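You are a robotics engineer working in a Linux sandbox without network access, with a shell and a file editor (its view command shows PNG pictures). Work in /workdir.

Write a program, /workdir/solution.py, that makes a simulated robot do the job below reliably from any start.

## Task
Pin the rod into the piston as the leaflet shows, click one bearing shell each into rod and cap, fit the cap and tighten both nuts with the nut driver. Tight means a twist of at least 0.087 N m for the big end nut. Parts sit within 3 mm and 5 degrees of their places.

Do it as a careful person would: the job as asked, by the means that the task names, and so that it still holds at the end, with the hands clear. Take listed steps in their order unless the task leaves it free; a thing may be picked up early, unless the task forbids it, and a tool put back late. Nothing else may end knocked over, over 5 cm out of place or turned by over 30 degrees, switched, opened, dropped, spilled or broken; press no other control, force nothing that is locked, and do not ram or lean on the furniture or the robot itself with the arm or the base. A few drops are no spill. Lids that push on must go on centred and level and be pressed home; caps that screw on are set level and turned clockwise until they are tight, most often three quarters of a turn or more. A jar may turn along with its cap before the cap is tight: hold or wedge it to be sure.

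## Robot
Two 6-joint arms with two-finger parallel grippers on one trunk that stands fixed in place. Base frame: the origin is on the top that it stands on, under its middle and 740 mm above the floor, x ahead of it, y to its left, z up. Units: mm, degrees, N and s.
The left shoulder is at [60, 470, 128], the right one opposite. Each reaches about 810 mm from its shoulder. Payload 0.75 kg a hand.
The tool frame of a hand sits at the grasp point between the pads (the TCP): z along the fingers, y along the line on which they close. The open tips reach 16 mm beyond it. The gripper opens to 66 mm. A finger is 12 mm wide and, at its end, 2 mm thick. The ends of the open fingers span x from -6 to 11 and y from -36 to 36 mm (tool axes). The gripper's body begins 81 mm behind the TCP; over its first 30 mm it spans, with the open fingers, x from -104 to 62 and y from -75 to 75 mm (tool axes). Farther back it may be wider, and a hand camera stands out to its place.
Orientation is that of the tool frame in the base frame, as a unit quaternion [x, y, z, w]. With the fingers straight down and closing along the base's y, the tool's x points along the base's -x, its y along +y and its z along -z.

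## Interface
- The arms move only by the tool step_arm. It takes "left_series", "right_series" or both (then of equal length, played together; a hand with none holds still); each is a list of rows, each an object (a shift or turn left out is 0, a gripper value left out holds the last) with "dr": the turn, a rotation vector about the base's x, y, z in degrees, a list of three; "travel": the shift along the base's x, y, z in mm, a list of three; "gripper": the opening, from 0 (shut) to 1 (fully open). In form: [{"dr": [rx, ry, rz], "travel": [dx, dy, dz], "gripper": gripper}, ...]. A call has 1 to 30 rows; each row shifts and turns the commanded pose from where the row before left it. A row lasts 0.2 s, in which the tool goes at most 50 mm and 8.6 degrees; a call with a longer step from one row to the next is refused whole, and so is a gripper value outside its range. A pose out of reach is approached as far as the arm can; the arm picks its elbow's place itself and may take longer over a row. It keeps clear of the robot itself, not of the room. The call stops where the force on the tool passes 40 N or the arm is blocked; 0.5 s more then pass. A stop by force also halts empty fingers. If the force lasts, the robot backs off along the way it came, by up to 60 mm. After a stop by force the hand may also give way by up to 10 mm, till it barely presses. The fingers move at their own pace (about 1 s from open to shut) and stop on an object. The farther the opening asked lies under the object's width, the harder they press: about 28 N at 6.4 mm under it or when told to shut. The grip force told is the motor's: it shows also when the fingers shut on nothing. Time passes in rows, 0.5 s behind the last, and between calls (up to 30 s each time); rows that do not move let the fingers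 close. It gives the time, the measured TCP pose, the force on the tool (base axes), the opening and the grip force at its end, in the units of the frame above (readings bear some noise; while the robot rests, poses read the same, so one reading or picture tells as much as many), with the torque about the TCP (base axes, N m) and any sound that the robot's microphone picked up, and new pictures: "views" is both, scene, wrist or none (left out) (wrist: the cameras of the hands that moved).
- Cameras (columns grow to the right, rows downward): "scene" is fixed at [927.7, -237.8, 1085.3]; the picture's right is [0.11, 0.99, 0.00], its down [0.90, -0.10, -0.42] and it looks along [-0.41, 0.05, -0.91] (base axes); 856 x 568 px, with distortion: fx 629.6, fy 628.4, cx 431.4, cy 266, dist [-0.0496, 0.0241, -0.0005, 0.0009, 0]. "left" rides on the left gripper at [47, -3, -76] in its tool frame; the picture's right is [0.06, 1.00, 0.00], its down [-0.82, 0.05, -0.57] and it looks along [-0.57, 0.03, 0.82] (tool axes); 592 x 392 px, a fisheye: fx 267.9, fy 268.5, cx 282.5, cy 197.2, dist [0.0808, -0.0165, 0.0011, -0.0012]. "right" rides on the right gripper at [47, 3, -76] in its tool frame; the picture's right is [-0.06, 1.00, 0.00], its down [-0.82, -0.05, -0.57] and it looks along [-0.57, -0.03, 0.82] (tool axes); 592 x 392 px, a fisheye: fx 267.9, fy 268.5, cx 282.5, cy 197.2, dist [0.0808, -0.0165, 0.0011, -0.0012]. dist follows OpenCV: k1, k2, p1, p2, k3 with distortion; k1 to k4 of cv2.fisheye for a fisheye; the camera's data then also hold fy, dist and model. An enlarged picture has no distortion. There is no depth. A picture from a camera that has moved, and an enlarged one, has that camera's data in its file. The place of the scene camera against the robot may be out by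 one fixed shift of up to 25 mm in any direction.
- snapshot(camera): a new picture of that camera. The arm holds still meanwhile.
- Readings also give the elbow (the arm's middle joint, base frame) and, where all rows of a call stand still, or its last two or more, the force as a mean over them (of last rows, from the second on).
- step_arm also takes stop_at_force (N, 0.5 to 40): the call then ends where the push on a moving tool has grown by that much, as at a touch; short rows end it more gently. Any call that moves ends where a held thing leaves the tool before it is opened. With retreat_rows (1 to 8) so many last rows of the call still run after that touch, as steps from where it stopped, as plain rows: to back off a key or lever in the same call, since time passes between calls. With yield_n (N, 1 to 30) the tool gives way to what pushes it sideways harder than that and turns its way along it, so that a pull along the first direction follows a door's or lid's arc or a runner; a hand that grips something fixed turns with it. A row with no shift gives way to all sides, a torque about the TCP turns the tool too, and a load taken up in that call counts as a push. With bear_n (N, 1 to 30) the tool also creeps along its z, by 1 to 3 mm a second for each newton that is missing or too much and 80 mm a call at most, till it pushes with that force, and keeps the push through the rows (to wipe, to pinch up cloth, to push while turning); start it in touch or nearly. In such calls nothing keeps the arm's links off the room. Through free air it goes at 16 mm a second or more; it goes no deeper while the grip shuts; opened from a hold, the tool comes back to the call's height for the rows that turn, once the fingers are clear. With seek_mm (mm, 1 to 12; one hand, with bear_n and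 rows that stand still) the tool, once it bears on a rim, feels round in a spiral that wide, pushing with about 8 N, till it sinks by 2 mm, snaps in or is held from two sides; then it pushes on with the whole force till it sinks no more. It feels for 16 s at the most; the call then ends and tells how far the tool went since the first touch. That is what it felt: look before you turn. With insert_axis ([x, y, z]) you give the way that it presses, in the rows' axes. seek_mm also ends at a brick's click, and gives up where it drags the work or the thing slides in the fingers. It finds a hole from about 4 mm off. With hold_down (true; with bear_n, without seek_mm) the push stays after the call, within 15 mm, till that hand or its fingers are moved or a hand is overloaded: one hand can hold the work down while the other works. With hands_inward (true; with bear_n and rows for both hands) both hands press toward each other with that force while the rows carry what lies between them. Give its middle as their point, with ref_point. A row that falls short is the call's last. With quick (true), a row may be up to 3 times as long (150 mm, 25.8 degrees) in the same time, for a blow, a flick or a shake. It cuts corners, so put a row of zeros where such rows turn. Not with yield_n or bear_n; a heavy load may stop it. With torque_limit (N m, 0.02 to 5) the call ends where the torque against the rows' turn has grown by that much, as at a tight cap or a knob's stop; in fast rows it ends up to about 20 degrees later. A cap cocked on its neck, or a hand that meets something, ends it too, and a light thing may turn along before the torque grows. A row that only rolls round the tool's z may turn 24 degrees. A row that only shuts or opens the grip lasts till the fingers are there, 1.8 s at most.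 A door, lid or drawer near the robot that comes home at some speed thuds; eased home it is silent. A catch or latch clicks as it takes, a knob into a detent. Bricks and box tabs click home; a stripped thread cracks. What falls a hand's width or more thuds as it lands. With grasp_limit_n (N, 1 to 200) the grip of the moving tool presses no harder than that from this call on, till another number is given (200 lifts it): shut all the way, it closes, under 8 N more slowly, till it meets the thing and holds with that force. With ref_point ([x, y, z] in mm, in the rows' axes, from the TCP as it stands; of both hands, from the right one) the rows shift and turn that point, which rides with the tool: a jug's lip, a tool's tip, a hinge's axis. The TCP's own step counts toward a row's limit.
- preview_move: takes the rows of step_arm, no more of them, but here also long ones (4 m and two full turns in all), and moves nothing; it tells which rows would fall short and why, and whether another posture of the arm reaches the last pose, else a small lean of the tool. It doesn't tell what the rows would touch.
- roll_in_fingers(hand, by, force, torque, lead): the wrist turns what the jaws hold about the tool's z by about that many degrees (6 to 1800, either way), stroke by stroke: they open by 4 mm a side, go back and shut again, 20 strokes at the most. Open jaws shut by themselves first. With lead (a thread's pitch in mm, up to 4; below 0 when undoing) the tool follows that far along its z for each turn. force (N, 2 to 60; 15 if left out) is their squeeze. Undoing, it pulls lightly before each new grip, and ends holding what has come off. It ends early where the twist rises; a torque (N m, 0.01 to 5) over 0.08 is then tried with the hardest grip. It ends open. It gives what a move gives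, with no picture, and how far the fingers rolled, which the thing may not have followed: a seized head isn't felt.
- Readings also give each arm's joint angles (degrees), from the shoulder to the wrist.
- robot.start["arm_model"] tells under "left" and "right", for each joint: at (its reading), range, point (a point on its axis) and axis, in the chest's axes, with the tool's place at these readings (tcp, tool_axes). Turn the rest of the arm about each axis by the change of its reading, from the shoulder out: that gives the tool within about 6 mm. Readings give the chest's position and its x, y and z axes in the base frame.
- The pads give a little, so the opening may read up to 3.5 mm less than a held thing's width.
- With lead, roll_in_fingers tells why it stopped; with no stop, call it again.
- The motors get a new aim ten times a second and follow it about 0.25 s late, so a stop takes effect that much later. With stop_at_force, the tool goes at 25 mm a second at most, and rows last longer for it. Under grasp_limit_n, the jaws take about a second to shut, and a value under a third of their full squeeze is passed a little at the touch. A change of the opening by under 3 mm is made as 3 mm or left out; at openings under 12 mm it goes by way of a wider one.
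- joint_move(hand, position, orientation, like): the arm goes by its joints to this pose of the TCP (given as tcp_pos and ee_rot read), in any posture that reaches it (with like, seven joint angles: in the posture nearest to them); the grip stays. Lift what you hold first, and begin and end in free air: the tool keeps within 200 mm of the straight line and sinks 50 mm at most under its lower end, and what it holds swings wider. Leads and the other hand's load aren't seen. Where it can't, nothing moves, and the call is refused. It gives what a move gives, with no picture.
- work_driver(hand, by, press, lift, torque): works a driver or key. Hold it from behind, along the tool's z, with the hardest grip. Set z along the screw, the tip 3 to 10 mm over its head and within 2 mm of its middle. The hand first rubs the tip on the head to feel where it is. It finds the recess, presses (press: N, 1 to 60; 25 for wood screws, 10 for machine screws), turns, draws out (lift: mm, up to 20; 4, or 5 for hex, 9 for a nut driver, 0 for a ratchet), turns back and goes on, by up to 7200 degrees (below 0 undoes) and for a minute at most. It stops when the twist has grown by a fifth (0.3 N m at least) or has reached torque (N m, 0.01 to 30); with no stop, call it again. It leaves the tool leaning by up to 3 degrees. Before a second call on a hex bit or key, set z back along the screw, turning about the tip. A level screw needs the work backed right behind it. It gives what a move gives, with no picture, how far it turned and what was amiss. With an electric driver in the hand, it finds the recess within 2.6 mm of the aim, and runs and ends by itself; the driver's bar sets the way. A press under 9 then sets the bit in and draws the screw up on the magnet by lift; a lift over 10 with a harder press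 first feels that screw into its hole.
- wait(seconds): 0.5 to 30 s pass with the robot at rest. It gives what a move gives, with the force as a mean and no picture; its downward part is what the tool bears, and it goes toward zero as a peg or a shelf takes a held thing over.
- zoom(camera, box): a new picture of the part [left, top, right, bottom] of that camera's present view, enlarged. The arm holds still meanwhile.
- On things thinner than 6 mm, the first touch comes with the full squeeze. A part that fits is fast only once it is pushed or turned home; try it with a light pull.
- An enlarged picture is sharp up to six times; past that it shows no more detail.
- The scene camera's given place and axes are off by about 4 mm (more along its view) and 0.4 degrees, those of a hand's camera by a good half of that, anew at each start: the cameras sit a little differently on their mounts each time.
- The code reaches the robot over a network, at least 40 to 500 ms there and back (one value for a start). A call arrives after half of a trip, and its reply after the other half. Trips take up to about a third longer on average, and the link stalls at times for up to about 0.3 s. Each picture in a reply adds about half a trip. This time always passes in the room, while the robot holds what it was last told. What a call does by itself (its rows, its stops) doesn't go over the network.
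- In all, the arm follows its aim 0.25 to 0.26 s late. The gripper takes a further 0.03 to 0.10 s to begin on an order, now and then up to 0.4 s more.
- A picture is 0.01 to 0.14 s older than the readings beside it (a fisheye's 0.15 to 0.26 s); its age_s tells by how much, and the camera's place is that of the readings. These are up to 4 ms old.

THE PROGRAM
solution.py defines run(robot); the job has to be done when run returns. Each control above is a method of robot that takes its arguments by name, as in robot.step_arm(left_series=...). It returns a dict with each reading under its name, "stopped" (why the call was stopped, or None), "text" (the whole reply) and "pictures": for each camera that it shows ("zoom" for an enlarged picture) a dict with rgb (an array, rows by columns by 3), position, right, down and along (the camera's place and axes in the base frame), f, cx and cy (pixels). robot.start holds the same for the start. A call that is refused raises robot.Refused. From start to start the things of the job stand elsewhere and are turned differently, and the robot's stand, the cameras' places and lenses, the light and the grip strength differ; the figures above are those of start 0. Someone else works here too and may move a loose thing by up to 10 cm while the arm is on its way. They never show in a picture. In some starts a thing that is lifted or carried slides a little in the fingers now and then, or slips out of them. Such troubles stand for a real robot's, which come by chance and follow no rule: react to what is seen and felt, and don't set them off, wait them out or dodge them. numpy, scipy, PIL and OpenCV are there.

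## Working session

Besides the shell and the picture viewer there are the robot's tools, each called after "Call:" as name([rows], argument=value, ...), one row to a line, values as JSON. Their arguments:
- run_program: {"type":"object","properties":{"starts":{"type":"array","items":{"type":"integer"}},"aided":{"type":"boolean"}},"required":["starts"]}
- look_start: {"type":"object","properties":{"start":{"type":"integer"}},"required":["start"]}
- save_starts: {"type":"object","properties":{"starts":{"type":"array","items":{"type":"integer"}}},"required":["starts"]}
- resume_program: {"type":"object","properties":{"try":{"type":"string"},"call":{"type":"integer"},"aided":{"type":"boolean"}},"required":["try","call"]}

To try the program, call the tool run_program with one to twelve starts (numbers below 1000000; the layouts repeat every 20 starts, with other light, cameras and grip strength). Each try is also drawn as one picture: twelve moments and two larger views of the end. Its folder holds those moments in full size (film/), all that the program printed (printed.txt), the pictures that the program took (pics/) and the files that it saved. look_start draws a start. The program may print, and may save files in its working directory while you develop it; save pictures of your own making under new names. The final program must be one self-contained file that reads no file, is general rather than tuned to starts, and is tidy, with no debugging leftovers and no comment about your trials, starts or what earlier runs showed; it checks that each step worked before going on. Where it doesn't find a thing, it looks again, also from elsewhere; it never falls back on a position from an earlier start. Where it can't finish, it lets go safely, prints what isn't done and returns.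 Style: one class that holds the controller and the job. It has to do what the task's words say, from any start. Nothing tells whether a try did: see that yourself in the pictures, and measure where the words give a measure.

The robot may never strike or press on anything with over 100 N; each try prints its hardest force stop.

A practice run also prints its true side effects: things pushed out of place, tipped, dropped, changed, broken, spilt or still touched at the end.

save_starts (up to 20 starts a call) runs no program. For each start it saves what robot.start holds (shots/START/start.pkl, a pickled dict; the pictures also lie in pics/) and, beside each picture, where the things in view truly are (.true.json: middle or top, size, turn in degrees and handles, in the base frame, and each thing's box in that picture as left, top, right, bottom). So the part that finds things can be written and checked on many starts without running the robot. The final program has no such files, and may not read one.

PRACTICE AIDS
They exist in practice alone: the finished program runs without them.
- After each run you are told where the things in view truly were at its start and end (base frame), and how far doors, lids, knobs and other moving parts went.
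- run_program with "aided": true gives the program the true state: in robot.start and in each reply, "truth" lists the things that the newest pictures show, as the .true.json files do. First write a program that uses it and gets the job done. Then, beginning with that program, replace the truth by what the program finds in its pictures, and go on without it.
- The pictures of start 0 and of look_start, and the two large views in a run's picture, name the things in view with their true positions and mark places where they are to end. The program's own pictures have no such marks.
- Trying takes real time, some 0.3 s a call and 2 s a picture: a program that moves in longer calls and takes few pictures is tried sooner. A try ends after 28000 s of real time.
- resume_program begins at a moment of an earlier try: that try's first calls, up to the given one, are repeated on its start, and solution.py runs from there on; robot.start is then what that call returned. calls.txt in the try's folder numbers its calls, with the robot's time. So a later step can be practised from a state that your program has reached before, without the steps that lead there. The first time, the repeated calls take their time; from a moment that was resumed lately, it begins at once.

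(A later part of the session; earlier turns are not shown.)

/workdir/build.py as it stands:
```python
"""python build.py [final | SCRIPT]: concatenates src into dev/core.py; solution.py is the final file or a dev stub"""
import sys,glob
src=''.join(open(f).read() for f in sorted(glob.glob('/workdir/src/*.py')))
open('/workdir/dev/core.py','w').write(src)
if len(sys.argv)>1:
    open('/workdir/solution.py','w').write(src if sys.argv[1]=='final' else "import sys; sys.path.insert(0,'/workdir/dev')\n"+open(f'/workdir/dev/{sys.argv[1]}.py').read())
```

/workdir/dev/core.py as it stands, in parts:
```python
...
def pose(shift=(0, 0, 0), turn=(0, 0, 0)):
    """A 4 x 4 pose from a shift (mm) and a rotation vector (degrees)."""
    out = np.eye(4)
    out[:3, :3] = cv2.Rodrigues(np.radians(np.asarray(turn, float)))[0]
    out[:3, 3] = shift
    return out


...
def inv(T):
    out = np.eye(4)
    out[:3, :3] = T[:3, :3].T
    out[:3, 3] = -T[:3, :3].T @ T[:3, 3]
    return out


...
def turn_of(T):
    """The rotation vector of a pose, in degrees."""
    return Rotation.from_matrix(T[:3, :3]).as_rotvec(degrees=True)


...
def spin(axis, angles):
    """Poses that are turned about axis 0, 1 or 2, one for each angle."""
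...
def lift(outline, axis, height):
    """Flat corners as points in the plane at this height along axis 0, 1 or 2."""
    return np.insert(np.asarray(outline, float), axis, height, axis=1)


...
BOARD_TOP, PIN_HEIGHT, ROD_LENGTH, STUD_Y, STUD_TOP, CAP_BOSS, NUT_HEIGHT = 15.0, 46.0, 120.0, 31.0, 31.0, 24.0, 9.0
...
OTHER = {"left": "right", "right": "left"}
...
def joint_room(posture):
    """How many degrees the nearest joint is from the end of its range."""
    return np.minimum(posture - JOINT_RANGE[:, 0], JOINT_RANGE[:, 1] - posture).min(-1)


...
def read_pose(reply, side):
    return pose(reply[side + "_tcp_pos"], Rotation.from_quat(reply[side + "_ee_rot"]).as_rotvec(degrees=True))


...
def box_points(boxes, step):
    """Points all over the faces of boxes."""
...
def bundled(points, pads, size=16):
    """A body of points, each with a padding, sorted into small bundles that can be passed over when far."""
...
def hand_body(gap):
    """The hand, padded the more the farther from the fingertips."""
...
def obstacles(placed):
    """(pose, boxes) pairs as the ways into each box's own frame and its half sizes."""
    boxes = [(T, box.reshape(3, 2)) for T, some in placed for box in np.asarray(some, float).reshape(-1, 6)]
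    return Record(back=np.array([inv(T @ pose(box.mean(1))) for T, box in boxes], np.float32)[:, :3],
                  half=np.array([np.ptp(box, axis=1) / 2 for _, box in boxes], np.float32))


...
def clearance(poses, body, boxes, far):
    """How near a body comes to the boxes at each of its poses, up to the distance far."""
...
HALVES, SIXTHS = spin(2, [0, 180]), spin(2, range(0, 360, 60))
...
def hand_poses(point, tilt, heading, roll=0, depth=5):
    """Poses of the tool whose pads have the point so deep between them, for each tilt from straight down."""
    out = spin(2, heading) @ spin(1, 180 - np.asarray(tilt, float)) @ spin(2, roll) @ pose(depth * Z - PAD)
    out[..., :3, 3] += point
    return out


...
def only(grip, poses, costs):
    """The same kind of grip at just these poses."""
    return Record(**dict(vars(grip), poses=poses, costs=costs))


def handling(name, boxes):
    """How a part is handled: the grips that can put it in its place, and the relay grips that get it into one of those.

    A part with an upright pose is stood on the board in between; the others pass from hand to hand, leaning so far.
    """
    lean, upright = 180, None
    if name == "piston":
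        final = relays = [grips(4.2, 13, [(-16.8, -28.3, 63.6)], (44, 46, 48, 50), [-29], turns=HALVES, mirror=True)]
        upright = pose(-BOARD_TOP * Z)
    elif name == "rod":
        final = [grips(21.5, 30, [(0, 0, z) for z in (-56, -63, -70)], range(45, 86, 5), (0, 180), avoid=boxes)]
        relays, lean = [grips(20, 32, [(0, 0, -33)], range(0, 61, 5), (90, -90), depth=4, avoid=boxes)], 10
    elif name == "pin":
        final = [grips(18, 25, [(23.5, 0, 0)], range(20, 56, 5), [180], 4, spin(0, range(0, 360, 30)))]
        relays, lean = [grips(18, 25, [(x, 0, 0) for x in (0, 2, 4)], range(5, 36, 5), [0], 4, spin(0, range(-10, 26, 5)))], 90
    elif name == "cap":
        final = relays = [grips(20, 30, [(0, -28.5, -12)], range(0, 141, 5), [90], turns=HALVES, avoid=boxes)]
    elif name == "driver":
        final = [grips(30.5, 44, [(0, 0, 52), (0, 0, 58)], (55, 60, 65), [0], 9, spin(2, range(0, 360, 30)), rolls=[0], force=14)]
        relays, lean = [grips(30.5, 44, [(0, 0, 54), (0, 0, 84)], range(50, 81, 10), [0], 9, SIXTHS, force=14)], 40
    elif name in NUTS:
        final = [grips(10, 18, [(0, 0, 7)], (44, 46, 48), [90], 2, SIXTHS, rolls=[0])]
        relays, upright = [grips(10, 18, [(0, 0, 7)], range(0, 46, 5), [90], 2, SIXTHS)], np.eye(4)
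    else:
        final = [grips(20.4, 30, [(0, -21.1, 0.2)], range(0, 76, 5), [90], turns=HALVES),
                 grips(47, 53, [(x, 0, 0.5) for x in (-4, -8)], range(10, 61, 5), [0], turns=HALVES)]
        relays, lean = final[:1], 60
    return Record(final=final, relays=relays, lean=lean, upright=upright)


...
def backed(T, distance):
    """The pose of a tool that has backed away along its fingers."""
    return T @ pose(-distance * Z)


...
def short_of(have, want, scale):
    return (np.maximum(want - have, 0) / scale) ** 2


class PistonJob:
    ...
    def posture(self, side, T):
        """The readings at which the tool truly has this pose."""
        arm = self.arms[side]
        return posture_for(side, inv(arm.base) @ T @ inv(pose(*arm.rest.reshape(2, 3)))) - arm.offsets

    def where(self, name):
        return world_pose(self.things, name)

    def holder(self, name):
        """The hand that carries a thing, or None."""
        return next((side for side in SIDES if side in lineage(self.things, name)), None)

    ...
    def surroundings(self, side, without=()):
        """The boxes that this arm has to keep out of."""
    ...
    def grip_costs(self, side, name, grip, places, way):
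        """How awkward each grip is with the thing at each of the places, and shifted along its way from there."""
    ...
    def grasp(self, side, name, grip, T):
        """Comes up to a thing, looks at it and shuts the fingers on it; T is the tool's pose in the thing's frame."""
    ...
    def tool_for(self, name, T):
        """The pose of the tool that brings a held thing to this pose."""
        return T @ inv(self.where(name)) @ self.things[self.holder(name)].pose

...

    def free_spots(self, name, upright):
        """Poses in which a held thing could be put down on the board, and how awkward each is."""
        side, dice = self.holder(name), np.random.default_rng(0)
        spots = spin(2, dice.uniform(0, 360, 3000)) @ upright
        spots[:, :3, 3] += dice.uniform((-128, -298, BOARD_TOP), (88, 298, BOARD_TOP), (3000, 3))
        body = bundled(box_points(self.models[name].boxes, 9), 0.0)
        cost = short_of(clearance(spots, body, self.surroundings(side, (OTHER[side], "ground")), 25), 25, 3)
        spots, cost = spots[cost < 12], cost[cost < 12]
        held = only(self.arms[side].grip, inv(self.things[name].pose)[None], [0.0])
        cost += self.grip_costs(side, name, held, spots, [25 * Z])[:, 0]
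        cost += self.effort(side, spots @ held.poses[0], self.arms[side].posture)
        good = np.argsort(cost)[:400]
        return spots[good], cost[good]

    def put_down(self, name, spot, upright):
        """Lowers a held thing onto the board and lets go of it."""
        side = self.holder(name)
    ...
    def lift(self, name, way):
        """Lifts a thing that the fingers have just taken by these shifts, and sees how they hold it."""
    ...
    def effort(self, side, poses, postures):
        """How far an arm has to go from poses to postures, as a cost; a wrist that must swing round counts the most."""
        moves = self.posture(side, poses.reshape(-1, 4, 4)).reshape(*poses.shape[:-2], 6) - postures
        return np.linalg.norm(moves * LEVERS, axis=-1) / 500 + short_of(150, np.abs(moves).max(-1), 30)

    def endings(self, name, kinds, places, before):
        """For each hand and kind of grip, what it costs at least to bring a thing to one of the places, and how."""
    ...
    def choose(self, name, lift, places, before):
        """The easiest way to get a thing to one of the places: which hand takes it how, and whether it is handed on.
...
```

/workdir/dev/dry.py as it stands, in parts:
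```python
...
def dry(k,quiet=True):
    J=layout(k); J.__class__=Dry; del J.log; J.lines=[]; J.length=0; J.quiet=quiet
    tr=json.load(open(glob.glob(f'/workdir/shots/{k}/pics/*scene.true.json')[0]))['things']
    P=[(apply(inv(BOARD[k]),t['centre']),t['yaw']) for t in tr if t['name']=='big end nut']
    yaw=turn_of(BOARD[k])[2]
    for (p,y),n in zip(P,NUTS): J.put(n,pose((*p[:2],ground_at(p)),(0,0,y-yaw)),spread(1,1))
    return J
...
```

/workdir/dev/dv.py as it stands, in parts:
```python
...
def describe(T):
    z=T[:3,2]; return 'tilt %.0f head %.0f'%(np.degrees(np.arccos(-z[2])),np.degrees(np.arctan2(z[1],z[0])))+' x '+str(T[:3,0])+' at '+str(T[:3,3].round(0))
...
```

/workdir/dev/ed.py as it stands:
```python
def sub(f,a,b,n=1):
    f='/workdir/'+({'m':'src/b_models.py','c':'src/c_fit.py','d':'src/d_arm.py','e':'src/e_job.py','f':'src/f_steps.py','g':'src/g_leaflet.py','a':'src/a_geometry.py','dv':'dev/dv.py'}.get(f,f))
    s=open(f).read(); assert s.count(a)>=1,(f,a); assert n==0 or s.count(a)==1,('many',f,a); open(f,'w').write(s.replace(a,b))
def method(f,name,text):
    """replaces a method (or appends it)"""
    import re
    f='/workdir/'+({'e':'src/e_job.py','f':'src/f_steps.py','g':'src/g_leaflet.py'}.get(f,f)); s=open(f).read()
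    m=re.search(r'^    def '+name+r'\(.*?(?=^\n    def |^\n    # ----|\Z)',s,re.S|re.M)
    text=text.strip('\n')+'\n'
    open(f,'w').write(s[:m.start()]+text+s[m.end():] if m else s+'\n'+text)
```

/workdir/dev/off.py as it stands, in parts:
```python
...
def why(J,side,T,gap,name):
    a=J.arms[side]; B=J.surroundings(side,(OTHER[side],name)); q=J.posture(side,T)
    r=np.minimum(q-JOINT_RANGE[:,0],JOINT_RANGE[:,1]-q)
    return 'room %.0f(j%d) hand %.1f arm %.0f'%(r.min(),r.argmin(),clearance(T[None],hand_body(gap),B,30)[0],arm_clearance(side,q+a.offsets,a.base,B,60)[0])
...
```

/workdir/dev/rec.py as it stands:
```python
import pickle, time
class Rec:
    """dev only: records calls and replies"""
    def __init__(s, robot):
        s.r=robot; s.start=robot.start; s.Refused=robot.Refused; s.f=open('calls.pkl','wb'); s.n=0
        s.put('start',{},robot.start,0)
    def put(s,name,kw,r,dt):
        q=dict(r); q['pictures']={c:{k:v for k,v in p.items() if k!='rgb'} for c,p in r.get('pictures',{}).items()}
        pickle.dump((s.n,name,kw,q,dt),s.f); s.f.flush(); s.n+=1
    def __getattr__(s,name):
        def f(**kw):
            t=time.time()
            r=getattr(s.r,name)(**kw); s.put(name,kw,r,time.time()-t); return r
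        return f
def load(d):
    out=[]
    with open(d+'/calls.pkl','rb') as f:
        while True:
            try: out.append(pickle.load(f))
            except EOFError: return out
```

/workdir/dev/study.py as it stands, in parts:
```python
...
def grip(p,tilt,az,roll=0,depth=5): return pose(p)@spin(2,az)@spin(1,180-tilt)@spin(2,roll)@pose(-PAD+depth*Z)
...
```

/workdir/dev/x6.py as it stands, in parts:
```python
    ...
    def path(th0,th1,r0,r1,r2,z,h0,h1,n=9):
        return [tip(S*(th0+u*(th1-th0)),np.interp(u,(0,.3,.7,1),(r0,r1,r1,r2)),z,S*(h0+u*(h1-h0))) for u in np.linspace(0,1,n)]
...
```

```bash
cd /workdir/dev; cat > /tmp/p2.py <<'E'
import sys; sys.path.insert(0,'/workdir/dev')
from dry import *
for k in map(int,sys.argv[1].split(',')):
    J=dry(k); print('LAYOUT',k,J.where('leaflet')[:3,3])
    seat, way = HALVES[1], [20 * Z, 56 * Z - 54 * X]
    E=J.endings('piston',itertools.product(SIDES,J.handling['piston'].final),[seat],way)
    for e in E:
        for i in np.argsort(e.costs)[:4]: print(e.side,'%.1f'%e.costs[i],describe(seat@e.grip.poses[i]),e.postures[i].round(),why(J,e.side,seat@e.grip.poses[i],13,'piston'))
    p=J.choose('piston',way,[seat],way); J.grasp(p.side,'piston',p.grip,p.grip.poses[p.number]); J.lift('piston',way)
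    spots,cost=J.free_spots('piston',J.handling['piston'].upright); print(len(spots),cost[[0,20,100,200,-1]])
    for e in E:
        few=np.argsort(e.costs)[:12]; grip=only(e.grip,e.grip.poses[few],e.costs[few])
        a=J.grip_costs(e.side,'piston',grip,spots,[25*Z]); b=J.effort(e.side,spots[:,None]@grip.poses,e.postures[few])
        c=cost[:,None]+a+b
        for n in np.argsort(c.min(1))[:4]:
            i=c[n].argmin(); print(' ',e.side,'%.1f = %.1f %.1f %.1f'%(c[n,i],cost[n],a[n,i],b[n,i]),'put',describe(J.tool_for('piston',spots[n])),J.posture(p.side,J.tool_for('piston',spots[n])).round(),'take',describe(spots[n]@grip.poses[i]),J.posture(e.side,spots[n]@grip.poses[i]).round())
E
python /tmp/p2.py 4,16,10 | sed 's/x \[[^]]* \([-0-9. ]*\)\] at/xz \1 at/g'
```

```text
LAYOUT 4 [-256.91  112.72    1.02]
left 2.8 tilt 50 head -29 xz 0.77 at [-27. -22.  69.] [-49.  40.  74.  42.  23. 127.] room 11(j4) hand 2.2 arm 28
left 2.8 tilt 48 head -29 xz 0.74 at [-27. -23.  70.] [-49.  40.  72.  36.  26. 133.] room 14(j4) hand 2.0 arm 28
left 3.7 tilt 46 head -29 xz 0.72 at [-27. -23.  70.] [-49.  41.  70.  31.  28. 138.] room 16(j4) hand 1.9 arm 27
left 10.2 tilt 44 head -29 xz 0.69 at [-27. -23.  71.] [-49.  41.  68.  27.  31. 142.] room 19(j4) hand 1.1 arm 27
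right 2.4 tilt 50 head 29 xz 0.77 at [-27.  22.  69.] [  53.   50.   55.  -35.   33. -133.] room 14(j1) hand 2.2 arm 53
right 2.7 tilt 48 head 29 xz 0.74 at [-27.  23.  70.] [  53.   51.   52.  -31.   36. -137.] room 13(j1) hand 2.0 arm 55
right 3.8 tilt 46 head 29 xz 0.72 at [-27.  23.  70.] [  53.   52.   49.  -28.   39. -141.] room 12(j1) hand 1.9 arm 58
right 10.7 tilt 44 head 29 xz 0.69 at [-27.  23.  71.] [  53.   53.   46.  -24.   42. -144.] room 11(j1) hand 1.1 arm 58
233 [    0.86     9.69 22963.6  38064.18 56406.46]
  left 28.0 = 8.6 15.4 3.9 put tilt 50 head 91 xz 0.77 at [-143.   42.   69.] [ 48.  43.  69.  53.  41. 103.] take tilt 46 head -147 xz 0.72 at [-118.   91.   70.] [-29.  51.  50. -40. 101. -62.]
  left 29.3 = 10.5 14.7 4.2 put tilt 50 head 96 xz 0.77 at [-151.   56.   69.] [ 48.  46.  63.  52.  46. 103.] take tilt 44 head -142 xz 0.69 at [-131.  106.   71.] [-28.  43.  65. -39.  93. -61.]
  left 113.3 = 9.1 102.5 1.7 put tilt 50 head 86 xz 0.77 at [-161.   41.   69.] [ 50.  39.  77.  54.  33. 106.] take tilt 50 head -152 xz -0.77 at [-134.   85.   75.] [-30.  53.  47. -42. 107. 120.]
  left 363.2 = 325.1 31.6 6.5 put tilt 50 head 101 xz 0.77 at [-156.  -54.   69.] [39. 33. 87. 61. 51. 81.] take tilt 44 head -137 xz 0.69 at [-140.   -2.   71.] [-37.  54.  45. -43.  91. -77.]
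  right 23.7 = 3.3 19.6 0.8 put tilt 50 head 145 xz 0.77 at [-134. -288.   69.] [ 14.  38.  78.  36. 100.  44.] take tilt 50 head -35 xz -0.77 at [-114. -222.   75.] [ 55.  28.  95. -55.  70. 116.]
  right 27.2 = 2.5 23.9 0.8 put tilt 50 head 138 xz 0.77 at [-139. -307.   69.] [11. 34. 85. 38. 95. 44.] take tilt 50 head -42 xz -0.77 at [-112. -243.   75.] [ 53.  28.  94. -53.  73. 119.]
  right 41.5 = 25.9 13.2 2.4 put tilt 50 head -31 xz 0.77 at [-100. -249.   69.] [ 51.  25. 102. -59.  62. -64.] take tilt 46 head 149 xz 0.72 at [-112. -319.   70.] [ 12.  40.  72.  30. 104.  41.]
  right 112.8 = 0.9 109.1 2.8 put tilt 50 head -17 xz 0.77 at [-127. -241.   69.] [ 54.  18. 113. -66.  52. -64.] take tilt 48 head 163 xz -0.74 at [-126. -310.   75.] [  16.   43.   66.   26.  112. -146.]
LAYOUT 16 [-217.4   -49.26    1.02]
left 76.2 tilt 46 head -151 xz -0.72 at [ 23. -25.  75.] [-42.  39.  72. -50.  57.  88.] room 25(j1) hand -1.5 arm 60
left 81.8 tilt 50 head -151 xz 0.77 at [ 27. -22.  69.] [-40.  39.  75. -57.  56. -85.] room 25(j1) hand 2.2 arm 60
left 82.6 tilt 44 head -151 xz -0.69 at [ 23. -25.  75.] [-42.  39.  71. -48.  58.  86.] room 25(j1) hand -1.5 arm 60
left 83.5 tilt 48 head -151 xz -0.74 at [ 23. -25.  75.] [-41.  39.  73. -53.  57.  91.] room 25(j1) hand -1.7 arm 60
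right 1.9 tilt 50 head -29 xz 0.77 at [-27. -22.  69.] [ 67.  24. 104. -70.  40. -77.] room 28(j4) hand 2.2 arm 43
right 2.1 tilt 48 head -29 xz 0.74 at [-27. -23.  70.] [ 67.  23. 103. -65.  39. -82.] room 27(j4) hand 2.0 arm 45
right 3.2 tilt 46 head -29 xz 0.72 at [-27. -23.  70.] [ 66.  23. 101. -61.  39. -86.] room 27(j4) hand 1.9 arm 47
right 5.6 tilt 48 head 29 xz 0.74 at [-27.  23.  70.] [ 53.  20. 109.  71.  16.  95.] room 4(j4) hand 2.0 arm 49
230 [    0.71    43.42  1943.24 37658.57 55741.03]
  left 138.8 = 2.0 136.2 0.6 put tilt 50 head 66 xz 0.77 at [-70. 234.  69.] [71. 30. 92. 65. 33. 91.] take tilt 46 head 124 xz -0.72 at [-117.  234.   75.] [-65.  31.  86. -35.  93. 135.]
  left 139.3 = 2.5 136.2 0.7 put tilt 50 head 64 xz 0.77 at [-57. 257.  69.] [73. 34. 86. 60. 32. 98.] take tilt 46 head 122 xz -0.72 at [-104.  258.   75.] [-64.  27.  94. -34.  92. 138.]
  left 139.4 = 0.7 136.2 2.4 put tilt 50 head -86 xz 0.77 at [-151.  -28.   69.] [ 76.  29.  95. -43.  86. -48.] take tilt 46 head -28 xz -0.72 at [-109.   -6.   75.] [-81.  71.  11.  47. 101. -89.]
  left 139.4 = 2.5 136.2 0.6 put tilt 50 head 62 xz 0.77 at [-63. 249.  69.] [73. 31. 90. 62. 29. 98.] take tilt 46 head 120 xz -0.72 at [-110.  253.   75.] [-65.  29.  90. -34.  94. 138.]
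  right 82.2 = 44.5 33.0 4.6 put tilt 50 head 80 xz 0.77 at [ -97. -292.   69.] [ 6. 46. 63. 43. 98. 57.] take tilt 50 head -42 xz -0.77 at [-112. -243.   75.] [ 38.   9. 125. -88.  26. 112.]
  right 98.1 = 52.7 40.4 5.0 put tilt 50 head 87 xz 0.77 at [ -94. -268.   69.] [  9.  47.  61.  41. 101.  55.] take tilt 50 head -35 xz -0.77 at [-114. -222.   75.] [ 39.   7. 129. -95.  22. 115.]
  right 164.5 = 120.6 43.5 0.5 put tilt 50 head 130 xz 0.77 at [-93. -69.  69.] [ 37.  49.  56.  33. 112.  44.] take tilt 44 head -50 xz -0.69 at [-157.  -95.   75.] [ 66.   7. 125. -59.  50. 112.]
  right 165.1 = 2.1 160.5 2.5 put tilt 50 head 55 xz 0.77 at [-85.  31.  69.] [ 47.  17. 114.  74.  39.  70.] take tilt 44 head -67 xz 0.69 at [-78.  85.  71.] [ 83.  40.  70. -42.  85. -65.]
LAYOUT 10 [-207.94  -14.79    1.06]
left 154.3 tilt 50 head -29 xz 0.77 at [-27. -22.  69.] [-56.  61.  33.  30.  43. 139.] room -0(j2) hand 2.2 arm 15
left 1955.5 tilt 50 head -29 xz -0.77 at [-24. -24.  75.] [-55.  64.  27.  28.  46. -38.] room -6(j2) hand -0.1 arm 15
left 2429.9 tilt 48 head -29 xz 0.74 at [-27. -23.  70.] [-55.  64.  27.  27.  48. 143.] room -6(j2) hand 2.0 arm 15
left 12066.8 tilt 48 head -29 xz -0.74 at [-23. -25.  75.] [-55.  68.  18.  25.  52. -34.] room -15(j2) hand -1.7 arm 9
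right 3.4 tilt 48 head 29 xz 0.74 at [-27.  23.  70.] [  46.   35.   82.  -39.   20. -131.] room 8(j4) hand 2.0 arm 25
right 3.9 tilt 50 head 29 xz 0.77 at [-27.  22.  69.] [  46.   34.   84.  -47.   18. -123.] room 6(j4) hand 2.2 arm 25
right 4.1 tilt 46 head 29 xz 0.72 at [-27.  23.  70.] [  46.   35.   81.  -33.   23. -138.] room 11(j4) hand 1.9 arm 24
right 10.6 tilt 44 head 29 xz 0.69 at [-27.  23.  71.] [  46.   35.   79.  -28.   26. -143.] room 14(j4) hand 1.1 arm 22Traceback (most recent call last):
  File "/tmp/p2.py", line 10, in <module>
    spots,cost=J.free_spots('piston',J.handling['piston'].upright); print(len(spots),cost[[0,20,100,200,-1]])
                                                                                     ~~~~^^^^^^^^^^^^^^^^^^^
IndexError: index 200 is out of bounds for axis 0 with size 195
```

```bash
cd /workdir/dev; cat > /tmp/p3.py <<'E'
import sys; sys.path.insert(0,'/workdir/dev')
from off import *
from rec import load
for run in ('056_start20','056_start25','056_start30','056_start36','040_start0','040_start1'):
    L=load('/workdir/runs/'+run); last=None; R0={}
    for n,name,kw,r,dt in L[:95]:
        if 'left_tcp_pos' not in r: continue
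        for side in SIDES:
            if last and 3<r[side+'_finger_gap']<5 and last[side+'_finger_gap']>8: R0[side]=read_pose(r,side)
            if name=='step_arm' and side+'_series' in kw and len(kw[side+'_series'])>3 and 3<last[side+'_finger_gap']<5:
                C=read_pose(last,side); out=[]
                for row in kw[side+'_series']:
                    C=pose(C[:3,3]+row.get('travel',0),turn_of(pose(turn=row.get('dr',(0,0,0)))@C)); g=(C[:3,:3].T@Z); g0=R0[side][:3,:3].T@Z
                    out.append((np.degrees(np.arccos(min(g@g0,1))),*g))
                out=np.array(out); print(run,n,side,'g0',g0,'max',out[out[:,0].argmax()],'gap',r[side+'_finger_gap'],'leans',out[::3,0].round())
        last=r
E
python /tmp/p3.py
```

```text
056_start20 40 left g0 [ 0.78  0.04 -0.62] max [38.47  0.62  0.65 -0.44] gap 4.0 leans [ 2. 14. 27. 38. 27. 18.  9.  3.]
056_start20 61 left g0 [ 0.7   0.09 -0.71] max [68.14 -0.38  0.31 -0.87] gap 4.0 leans [ 3. 15. 25. 38. 47. 56. 63. 68.]
056_start20 62 left g0 [ 0.7   0.09 -0.71] max [64.07 -0.31  0.34 -0.89] gap 3.7 leans [64. 59. 52. 43. 32. 22. 12.  9.]
056_start25 40 left g0 [ 0.77  0.04 -0.64] max [49.78  0.43  0.78 -0.45] gap 3.7 leans [ 2. 10. 23. 37. 50. 35. 23. 11.  5.]
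056_start25 63 left g0 [ 0.76  0.01 -0.65] max [99.84 -0.77 -0.06 -0.64] gap 0.0 leans [ 3. 15. 28. 40. 57. 69. 82. 96. 99.]
056_start30 42 right g0 [ 0.72  0.   -0.69] max [96.3  -0.72 -0.37 -0.59] gap 4.1 leans [ 2. 18. 31. 48. 63. 79. 89. 93. 96.]
056_start30 43 right g0 [ 0.72  0.   -0.69] max [90.99 -0.69 -0.21 -0.69] gap 4.3 leans [91. 90. 79. 66. 48. 32. 17.  7.]
056_start30 64 right g0 [-0.78 -0.03 -0.63] max [31.98 -0.39  0.27 -0.88] gap 4.1 leans [ 2. 15. 28. 28. 22. 13.  3.]
056_start36 55 right g0 [ 0.76 -0.02 -0.65] max [82.2  -0.54  0.15 -0.83] gap 4.0 leans [ 2.  9. 25. 40. 53. 66. 75. 81.]
056_start36 56 right g0 [ 0.76 -0.02 -0.65] max [78.62 -0.47  0.23 -0.85] gap 4.0 leans [79. 74. 67. 57. 46. 31. 15.  4.]
040_start0 40 left g0 [ 0.78  0.04 -0.62] max [39.24  0.61  0.66 -0.44] gap 4.0 leans [ 2. 14. 26. 39. 27. 18.  9.  3.]
040_start0 65 left g0 [ 0.7   0.09 -0.71] max [71.58 -0.45  0.24 -0.86] gap 4.0 leans [ 3. 14. 23. 35. 46. 55. 62. 68. 71.]
040_start0 66 left g0 [ 0.7   0.09 -0.71] max [68.59 -0.4   0.27 -0.88] gap 4.0 leans [69. 65. 59. 51. 43. 30. 15.  9. 10.]
040_start1 45 right g0 [ 0.79  0.01 -0.61] max [31.24  0.42  0.31 -0.86] gap 4.0 leans [ 2.  5. 11. 12.  2. 12. 25. 27. 17.  6.]
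040_start1 66 right g0 [ 0.7  -0.02 -0.71] max [49.26  0.09 -0.58 -0.81] gap 4.0 leans [ 1.  8. 16. 23. 30. 35. 37. 42. 49.]
040_start1 67 right g0 [ 0.7  -0.02 -0.71] max [55.21 -0.05 -0.55 -0.83] gap 4.0 leans [48. 55. 52. 43. 32. 20. 12.  8.]
```

```bash
cd /workdir/dev; cat > /tmp/p4.py <<'E'
import sys; sys.path.insert(0,'/workdir/dev')
from dry import *
J=dry(0); B=obstacles([(np.eye(4),J.models['board'].boxes)]); 
for roll in (0,180):
  for gap in (13,11):
    print('roll',roll,'gap',gap)
    for tilt in (44,48,52,56,60):
        out=[]
        for head in (-32,-29,-26,-23):
            T=hand_poses((-16.8,-28.3,63.6),tilt,head,roll,3)
            out.append('%5.1f %5.1f %5.1f'%(clearance(T[None],hand_body(gap),B,9)[0],clearance((pose(20*Z)@T)[None],hand_body(4),B,9)[0],clearance(backed(T,20)[None],hand_body(gap),B,9)[0]))
        print(tilt,' | '.join(out),'xz %.2f'%T[2,0])
E
python /tmp/p4.py
```

```text
roll 0 gap 13
44  -4.5   0.1  -2.9 |  -1.5   1.3   0.3 |  -0.9   1.2   3.4 |   0.2   2.8   6.6 xz -0.69
48  -2.5   0.4   1.6 |  -1.7   2.1   4.9 |   0.9   4.0   8.2 |   0.5   3.7   9.0 xz -0.74
52  -1.1   1.4   5.9 |   1.9   3.2   9.0 |   1.6   5.0   9.0 |   1.1   4.6   9.0 xz -0.79
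56   2.7   1.7   9.0 |   2.3   3.5   9.0 |   2.0   5.6   9.0 |   1.7   5.3   9.0 xz -0.83
60   3.0   2.3   9.0 |   2.7   5.3   9.0 |   2.3   6.1   9.0 |   2.0   5.8   9.0 xz -0.87
roll 0 gap 11
44  -4.5   0.1  -2.0 |  -0.8   1.3   0.9 |  -0.9   1.2   4.0 |   0.5   2.8   7.2 xz -0.69
48  -2.0   0.4   2.1 |  -0.7   2.1   5.4 |   1.7   4.0   8.6 |   1.4   3.7   9.0 xz -0.74
52  -0.6   1.4   6.5 |   2.6   3.2   9.0 |   2.3   5.0   9.0 |   1.8   4.6   9.0 xz -0.79
56   3.4   1.7   9.0 |   3.1   3.5   9.0 |   2.9   5.6   9.0 |   2.5   5.3   9.0 xz -0.83
60   3.8   2.3   9.0 |   3.5   5.3   9.0 |   3.2   6.1   9.0 |   2.9   5.8   9.0 xz -0.87
roll 180 gap 13
44  -0.5  -0.5   1.4 |   1.1   1.5   4.7 |   1.4   3.1   8.0 |   0.8   4.4   9.0 xz 0.69
48   2.4   1.2   5.7 |   2.0   3.6   9.0 |   1.8   5.1   9.0 |   1.5   4.9   9.0 xz 0.74
52   2.7   1.6   9.0 |   2.4   3.6   9.0 |   2.0   5.8   9.0 |   1.8   5.5   9.0 xz 0.79
56   2.9   2.3   9.0 |   2.8   5.3   9.0 |   2.4   6.2   9.0 |   2.0   5.9   9.0 xz 0.83
60   3.0   4.8   9.0 |   3.0   6.9   9.0 |   2.8   6.6   9.0 |   2.4   6.3   9.0 xz 0.87
roll 180 gap 11
44  -0.5  -0.5   2.0 |   1.5   1.5   5.2 |   2.0   3.1   8.4 |   1.6   4.4   9.0 xz 0.69
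48   3.2   1.2   6.2 |   2.9   3.6   9.0 |   2.6   5.1   9.0 |   2.1   4.9   9.0 xz 0.74
52   3.6   1.6   9.0 |   3.2   3.6   9.0 |   2.9   5.8   9.0 |   2.7   5.5   9.0 xz 0.79
56   3.8   2.3   9.0 |   3.6   5.3   9.0 |   3.2   6.2   9.0 |   2.9   5.9   9.0 xz 0.83
60   3.9   4.8   9.0 |   3.9   6.9   9.0 |   3.6   6.6   9.0 |   3.2   6.3   9.0 xz 0.87
```

```bash
cd /workdir/dev; python - <<'E'
from ed import *
sub('e','(44, 46, 48, 50), [-29], turns=HALVES, mirror=True)]','(50, 52, 54, 56), [-29], turns=HALVES, mirror=True, rolls=[0])]')
method('f','free_spots','''
    def free_spots(self, name, upright):
        """Poses in which a held thing could be put down on the board, and how awkward each is."""
        side, dice = self.holder(name), np.random.default_rng(0)
        held = only(self.arms[side].grip, inv(self.things[name].pose)[None], [0.0])
        spots = spin(2, dice.uniform(0, 360, 40000)) @ upright
        spots[:, :3, 3] += dice.uniform((-130, -300, BOARD_TOP), (70, 300, BOARD_TOP), (len(spots), 3))
        spots = spots[joint_room(self.posture(side, spots @ held.poses[0])) > 6]
        body = bundled(box_points(self.models[name].boxes, 18), 0.0)
        cost = short_of(clearance(spots, body, self.surroundings(side, (OTHER[side], "ground")), 20), 20, 4)
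        spots, cost = spots[cost < 8][:1500], cost[cost < 8][:1500]
        cost += self.grip_costs(side, name, held, spots, [25 * Z])[:, 0]
        cost += self.effort(side, spots @ held.poses[0], self.arms[side].posture)
        good = np.argsort(cost)[:500]
        return spots[good], cost[good]
''')
E
sed -i 's/cost\[\[0,20,100,200,-1\]\]/cost[::50]/' /tmp/p2.py; cd ..; python build.py full; cd dev; timeout 570 python dry.py 1-1
```

```text
0 done 2s len 4.5 piston ls 22.3 | piston ld 10.0
1 done 2s len 4.9 piston rs 20.2 | piston rd 10.2
2 done 3s len 4.7 piston rs 20.2 | piston rd 10.1
3 done 2s len 4.7 piston rs 20.2 | piston rd 10.1
4 done 3s len 4.7 piston rs 20.2 | piston rd 10.2
5 done 2s len 5.3 piston rs 21.0 | piston ld 9.3
6 done 2s len 4.5 piston ls 22.3 | piston ld 10.3
7 done 3s len 5.2 piston rs 20.2 | piston rd 10.4
8 done 3s len 4.6 piston rs 20.2 | piston rd 10.1
9 done 2s len 4.4 piston ls 20.4 | piston ld 9.1
10 done 3s len 4.7 piston ls 26.3 | piston ld 11.4
11 done 2s len 4.5 piston ls 20.1 | piston ld 9.5
12 done 3s len 4.6 piston rs 20.2 | piston rd 10.2
13 done 3s len 4.6 piston rs 20.2 | piston rd 10.1
14 done 2s len 5.1 piston rs 21.5 | piston ld 9.8
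15 done 2s len 4.3 piston ls 20.2 | piston ld 10.3
16 done 4s len 6.8 piston rs 19.0 | piston ls 16.8 | piston rd 7.9
17 done 2s len 4.4 piston ls 22.3 | piston ld 10.5
18 done 2s len 5.1 piston rs 21.4 | piston ld 9.8
19 done 2s len 4.3 piston ls 22.3 | piston ld 10.0
```

```bash
cd /workdir/dev; python dry.py 1-1 10,16,0,1 v | grep -E "choose|travel|done" | sed 's/x \[[^]]*\] at/at/g' | cut -c1-120;  python /tmp/p2.py 10,0,1 | grep -v put | sed 's/x \[[^]]* \([-0-9. ]*\)\] at/xz \1 at/g'; timeout 500 python dry.py 2-7
```

```text
choose piston ls 26.3 4.2 tilt 56 head -29 at [-25. -24.  74.] 0.1s
travel left tilt 56 head -29 at [-54.  -8.  96.] 0.1s
travel left tilt 56 head 53 at [-77. 247.  99.] 0.4s
choose piston ld 11.4 4.2 tilt 56 head -127 at [-118.  302.   74.] 0.0s
travel left tilt 56 head -127 at [-98. 329.  96.] 0.2s
travel left tilt 56 head -29 at [-79. -24. 130.] 0.8s
travel left tilt 10 head -25 at [-250.  426.  336.] 0.1s
10 done 2s len 4.7 piston ls 26.3 | piston ld 11.4
choose piston rs 19.0 4.2 tilt 56 head -29 at [-25. -24.  74.] 0.0s
travel right tilt 56 head -29 at [-54.  -8.  96.] 0.1s
travel right tilt 56 head 44 at [-96.  -9.  99.] 0.3s
choose piston ls 16.8 4.2 tilt 50 head -78 at [-81.  37.  75.] 0.0s
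travel right tilt 10 head -20 at [-291. -197.  336.] 0.0s
travel left tilt 50 head -78 at [-88.  67. 100.] 0.1s
travel left tilt 50 head -45 at [-86. -28. 100.] 0.1s
choose piston rd 7.9 4.2 tilt 54 head -103 at [-133.  -41.   74.] 0.0s
travel left tilt 10 head -70 at [212. 306. 336.] 0.1s
travel right tilt 54 head -103 at [-126.  -10.   97.] 0.1s
travel right tilt 54 head -29 at [-78. -24. 130.] 0.1s
travel right tilt 10 head -20 at [-291. -197.  336.] 0.2s
16 done 4s len 6.8 piston rs 19.0 | piston ls 16.8 | piston rd 7.9
choose piston ls 22.3 4.2 tilt 56 head -29 at [-25. -24.  74.] 0.0s
travel left tilt 56 head -29 at [-54.  -8.  96.] 0.2s
travel left tilt 56 head 70 at [-32. 267.  99.] 0.2s
choose piston ld 10.0 4.2 tilt 52 head -110 at [-88. 307.  74.] 0.0s
travel left tilt 52 head -110 at [-77. 336.  99.] 0.2s
travel left tilt 52 head -29 at [-78. -24. 130.] 0.2s
travel left tilt 10 head -25 at [-250.  326.  336.] 0.1s
0 done 2s len 4.5 piston ls 22.3 | piston ld 10.0
choose piston rs 20.2 4.2 tilt 56 head 29 at [-25.  24.  74.] 0.0s
travel right tilt 56 head 29 at [-54.   8.  96.] 0.3s
travel right tilt 56 head -44 at [-109. -260.   99.] 0.3s
choose piston rd 10.2 4.2 tilt 52 head 136 at [-141. -320.   74.] 0.0s
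travel right tilt 52 head 136 at [-119. -342.   99.] 0.2s
travel right tilt 52 head 29 at [-78.  24. 130.] 0.7s
travel right tilt 10 head 25 at [-250. -386.  336.] 0.3s
1 done 3s len 4.9 piston rs 20.2 | piston rd 10.2
LAYOUT 10 [-207.94  -14.79    1.06]
left 7.1 tilt 56 head -29 xz -0.83 at [-25. -24.  74.] [-56.  58.  41.  41.  35. -52.] room 6(j1) hand 2.3 arm 14
left 8.5 tilt 54 head -29 xz -0.81 at [-24. -24.  74.] [-56.  60.  37.  36.  38. -47.] room 4(j1) hand 2.1 arm 14
left 433.8 tilt 52 head -29 xz -0.79 at [-24. -24.  74.] [-56.  61.  33.  32.  42. -42.] room 0(j2) hand 1.9 arm 15
left 1955.5 tilt 50 head -29 xz -0.77 at [-24. -24.  75.] [-55.  64.  27.  28.  46. -38.] room -6(j2) hand -0.1 arm 15
right 7.4 tilt 52 head 29 xz -0.79 at [-24.  24.  74.] [ 46.  34.  84. -53.  17.  62.] room 5(j4) hand 1.9 arm 25
right 8.0 tilt 54 head 29 xz -0.81 at [-24.  24.  74.] [ 46.  34.  86. -64.  16.  73.] room 4(j4) hand 2.1 arm 23
right 8.3 tilt 56 head 29 xz -0.83 at [-25.  24.  74.] [ 47.  34.  88. -76.  15.  86.] room 3(j4) hand 2.3 arm 21
right 19.3 tilt 50 head 29 xz -0.77 at [-24.  24.  75.] [ 46.  35.  83. -44.  19.  53.] room 7(j4) hand -0.1 arm 25
500 [2.05 2.51 2.73 2.89 3.08 3.43 3.85 4.02 4.18 4.32]
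LAYOUT 0 [-218.09  -63.81    0.97]
left 5.1 tilt 56 head -29 xz -0.83 at [-25. -24.  74.] [-50.  39.  78.  64.  19. -75.] room 7(j4) hand 2.3 arm 46
left 5.3 tilt 54 head -29 xz -0.81 at [-24. -24.  74.] [-50.  39.  76.  55.  20. -65.] room 8(j4) hand 2.1 arm 50
left 5.8 tilt 52 head -29 xz -0.79 at [-24. -24.  74.] [-49.  40.  74.  47.  22. -57.] room 10(j4) hand 1.9 arm 53
left 18.5 tilt 50 head -29 xz -0.77 at [-24. -24.  75.] [-49.  40.  73.  40.  24. -51.] room 12(j4) hand -0.1 arm 55
right 34.8 tilt 54 head 29 xz -0.81 at [-24.  24.  74.] [ 54.  49.  57. -44.  29.  55.] room 15(j1) hand 2.1 arm -7
right 35.1 tilt 56 head 29 xz -0.83 at [-25.  24.  74.] [ 54.  49.  59. -50.  27.  61.] room 15(j4) hand 2.3 arm -7
right 37.2 tilt 52 head 29 xz -0.79 at [-24.  24.  74.] [ 53.  50.  55. -38.  32.  50.] room 14(j1) hand 1.9 arm -8
right 53.3 tilt 50 head 29 xz -0.77 at [-24.  24.  75.] [ 53.  51.  52. -34.  34.  45.] room 13(j1) hand -0.1 arm -8
500 [1.82 2.6  3.3  3.64 3.98 4.42 5.17 5.9  6.44 7.07]
LAYOUT 1 [-204.77  113.2     1.04]
left 9.0 tilt 56 head -29 xz -0.83 at [-25. -24.  74.] [-50.  39.  78.  64.  19. -75.] room 7(j4) hand 2.3 arm 7
left 9.6 tilt 54 head -29 xz -0.81 at [-24. -24.  74.] [-50.  39.  76.  55.  20. -65.] room 8(j4) hand 2.1 arm 6
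left 11.3 tilt 52 head -29 xz -0.79 at [-24. -24.  74.] [-49.  40.  74.  47.  22. -57.] room 10(j4) hand 1.9 arm 5
left 25.9 tilt 50 head -29 xz -0.77 at [-24. -24.  75.] [-49.  40.  73.  40.  24. -51.] room 12(j4) hand -0.1 arm 3
right 4.1 tilt 56 head 29 xz -0.83 at [-25.  24.  74.] [ 54.  49.  59. -50.  27.  61.] room 15(j4) hand 2.3 arm 53
right 4.6 tilt 54 head 29 xz -0.81 at [-24.  24.  74.] [ 54.  49.  57. -44.  29.  55.] room 15(j1) hand 2.1 arm 56
right 5.3 tilt 52 head 29 xz -0.79 at [-24.  24.  74.] [ 53.  50.  55. -38.  32.  50.] room 14(j1) hand 1.9 arm 59
right 18.2 tilt 50 head 29 xz -0.77 at [-24.  24.  75.] [ 53.  51.  52. -34.  34.  45.] room 13(j1) hand -0.1 arm 60
500 [  2.12   2.73   5.     5.37   6.07   7.4    9.44  12.14 105.82 177.45]
0 done 10s len 16.1 rod rp 38.5 | pin rp 8.0 | shell 2 rd 5.7 | shell 1 rp 7.5 | cap lp 7.5
1 done 13s len 14.0 rod rd 54.3 | pin rp 11.2 | shell 2 rd 5.7 | shell 1 rp 7.5 | cap lp 7.5
2 done 11s len 14.4 rod rp 13.7 | pin rp 7.8 | shell 2 rd 5.7 | shell 1 rp 7.5 | cap lp 7.5
3 FAILED 2 1s len 0.0 rod rd 67.9 | rod rd 67.9 | rod rd 67.9 | rod rd 67.9 TROUBLE Unfinished('no hand can bring the rod to its place') fetch:1826 < set_rod:1933 < logged:68
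4 done 11s len 14.4 rod rp 39.5 | pin rp 7.8 | shell 2 rd 5.7 | shell 1 rp 7.5 | cap lp 7.5
5 FAILED 2 1s len 0.0 rod rp 61.9 | rod rp 61.9 | rod rp 61.9 | rod rp 61.9 TROUBLE Unfinished('no hand can bring the rod to its place') fetch:1826 < set_rod:1933 < logged:68
6 done 10s len 15.7 rod rp 13.0 | pin rp 7.8 | shell 2 rd 5.7 | shell 1 rp 7.5 | cap lp 7.5
7 FAILED 2 1s len 0.0 rod rp 75.1 | rod rp 75.1 | rod rp 75.1 | rod rp 75.1 TROUBLE Unfinished('no hand can bring the rod to its place') fetch:1826 < set_rod:1933 < logged:68
8 done 11s len 14.4 rod rp 37.0 | pin rp 7.8 | shell 2 rd 5.7 | shell 1 rp 7.5 | cap lp 7.5
9 done 11s len 14.8 rod rp 14.8 | pin rp 7.6 | shell 2 rd 4.7 | shell 1 rp 7.4 | cap lp 7.1
10 FAILED 2 1s len 0.0 rod rd 118.6 | rod rd 118.6 | rod rd 118.6 | rod rd 118.6 TROUBLE Unfinished('no hand can bring the rod to its place') fetch:1826 < set_rod:1933 < logged:68
11 done 13s len 16.4 rod rp 40.3 | pin rp 7.3 | shell 2 rd 0.8 | shell 1 rp 7.0 | cap lp 7.0
12 done 11s len 14.4 rod rp 14.7 | pin rp 7.8 | shell 2 rd 5.7 | shell 1 rp 7.5 | cap lp 7.5
13 FAILED 2 3s len 3.0 rod rp 55.9 | rod ld 37.6 | rod ld 37.6 | rod ld 37.6 TROUBLE Unfinished('there is no free way for the left arm') travel:1556 < travel:58 < set_rod:1938 < logged:68
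14 done 10s len 14.8 rod rp 40.5 | pin rp 8.0 | shell 2 rd 5.7 | shell 1 rp 7.5 | cap lp 7.5
15 done 12s len 14.1 rod rp 21.1 | pin rp 7.5 | shell 2 rd 0.9 | shell 1 rp 7.0 | cap lp 7.0
16 done 15s len 17.3 rod rp 14.7 | pin rp 10.1 | shell 2 rp 7.6 | shell 1 rd 4.0 | cap rp 7.1
17 done 10s len 14.8 rod rp 35.6 | pin rp 8.0 | shell 2 rd 5.7 | shell 1 rp 7.5 | cap lp 7.5
18 done 10s len 14.6 rod rp 12.6 | pin rp 7.8 | shell 2 rd 5.7 | shell 1 rp 7.5 | cap lp 7.5
19 done 10s len 15.8 rod rp 12.7 | pin rp 7.8 | shell 2 rd 5.7 | shell 1 rp 7.5 | cap lp 7.5
```

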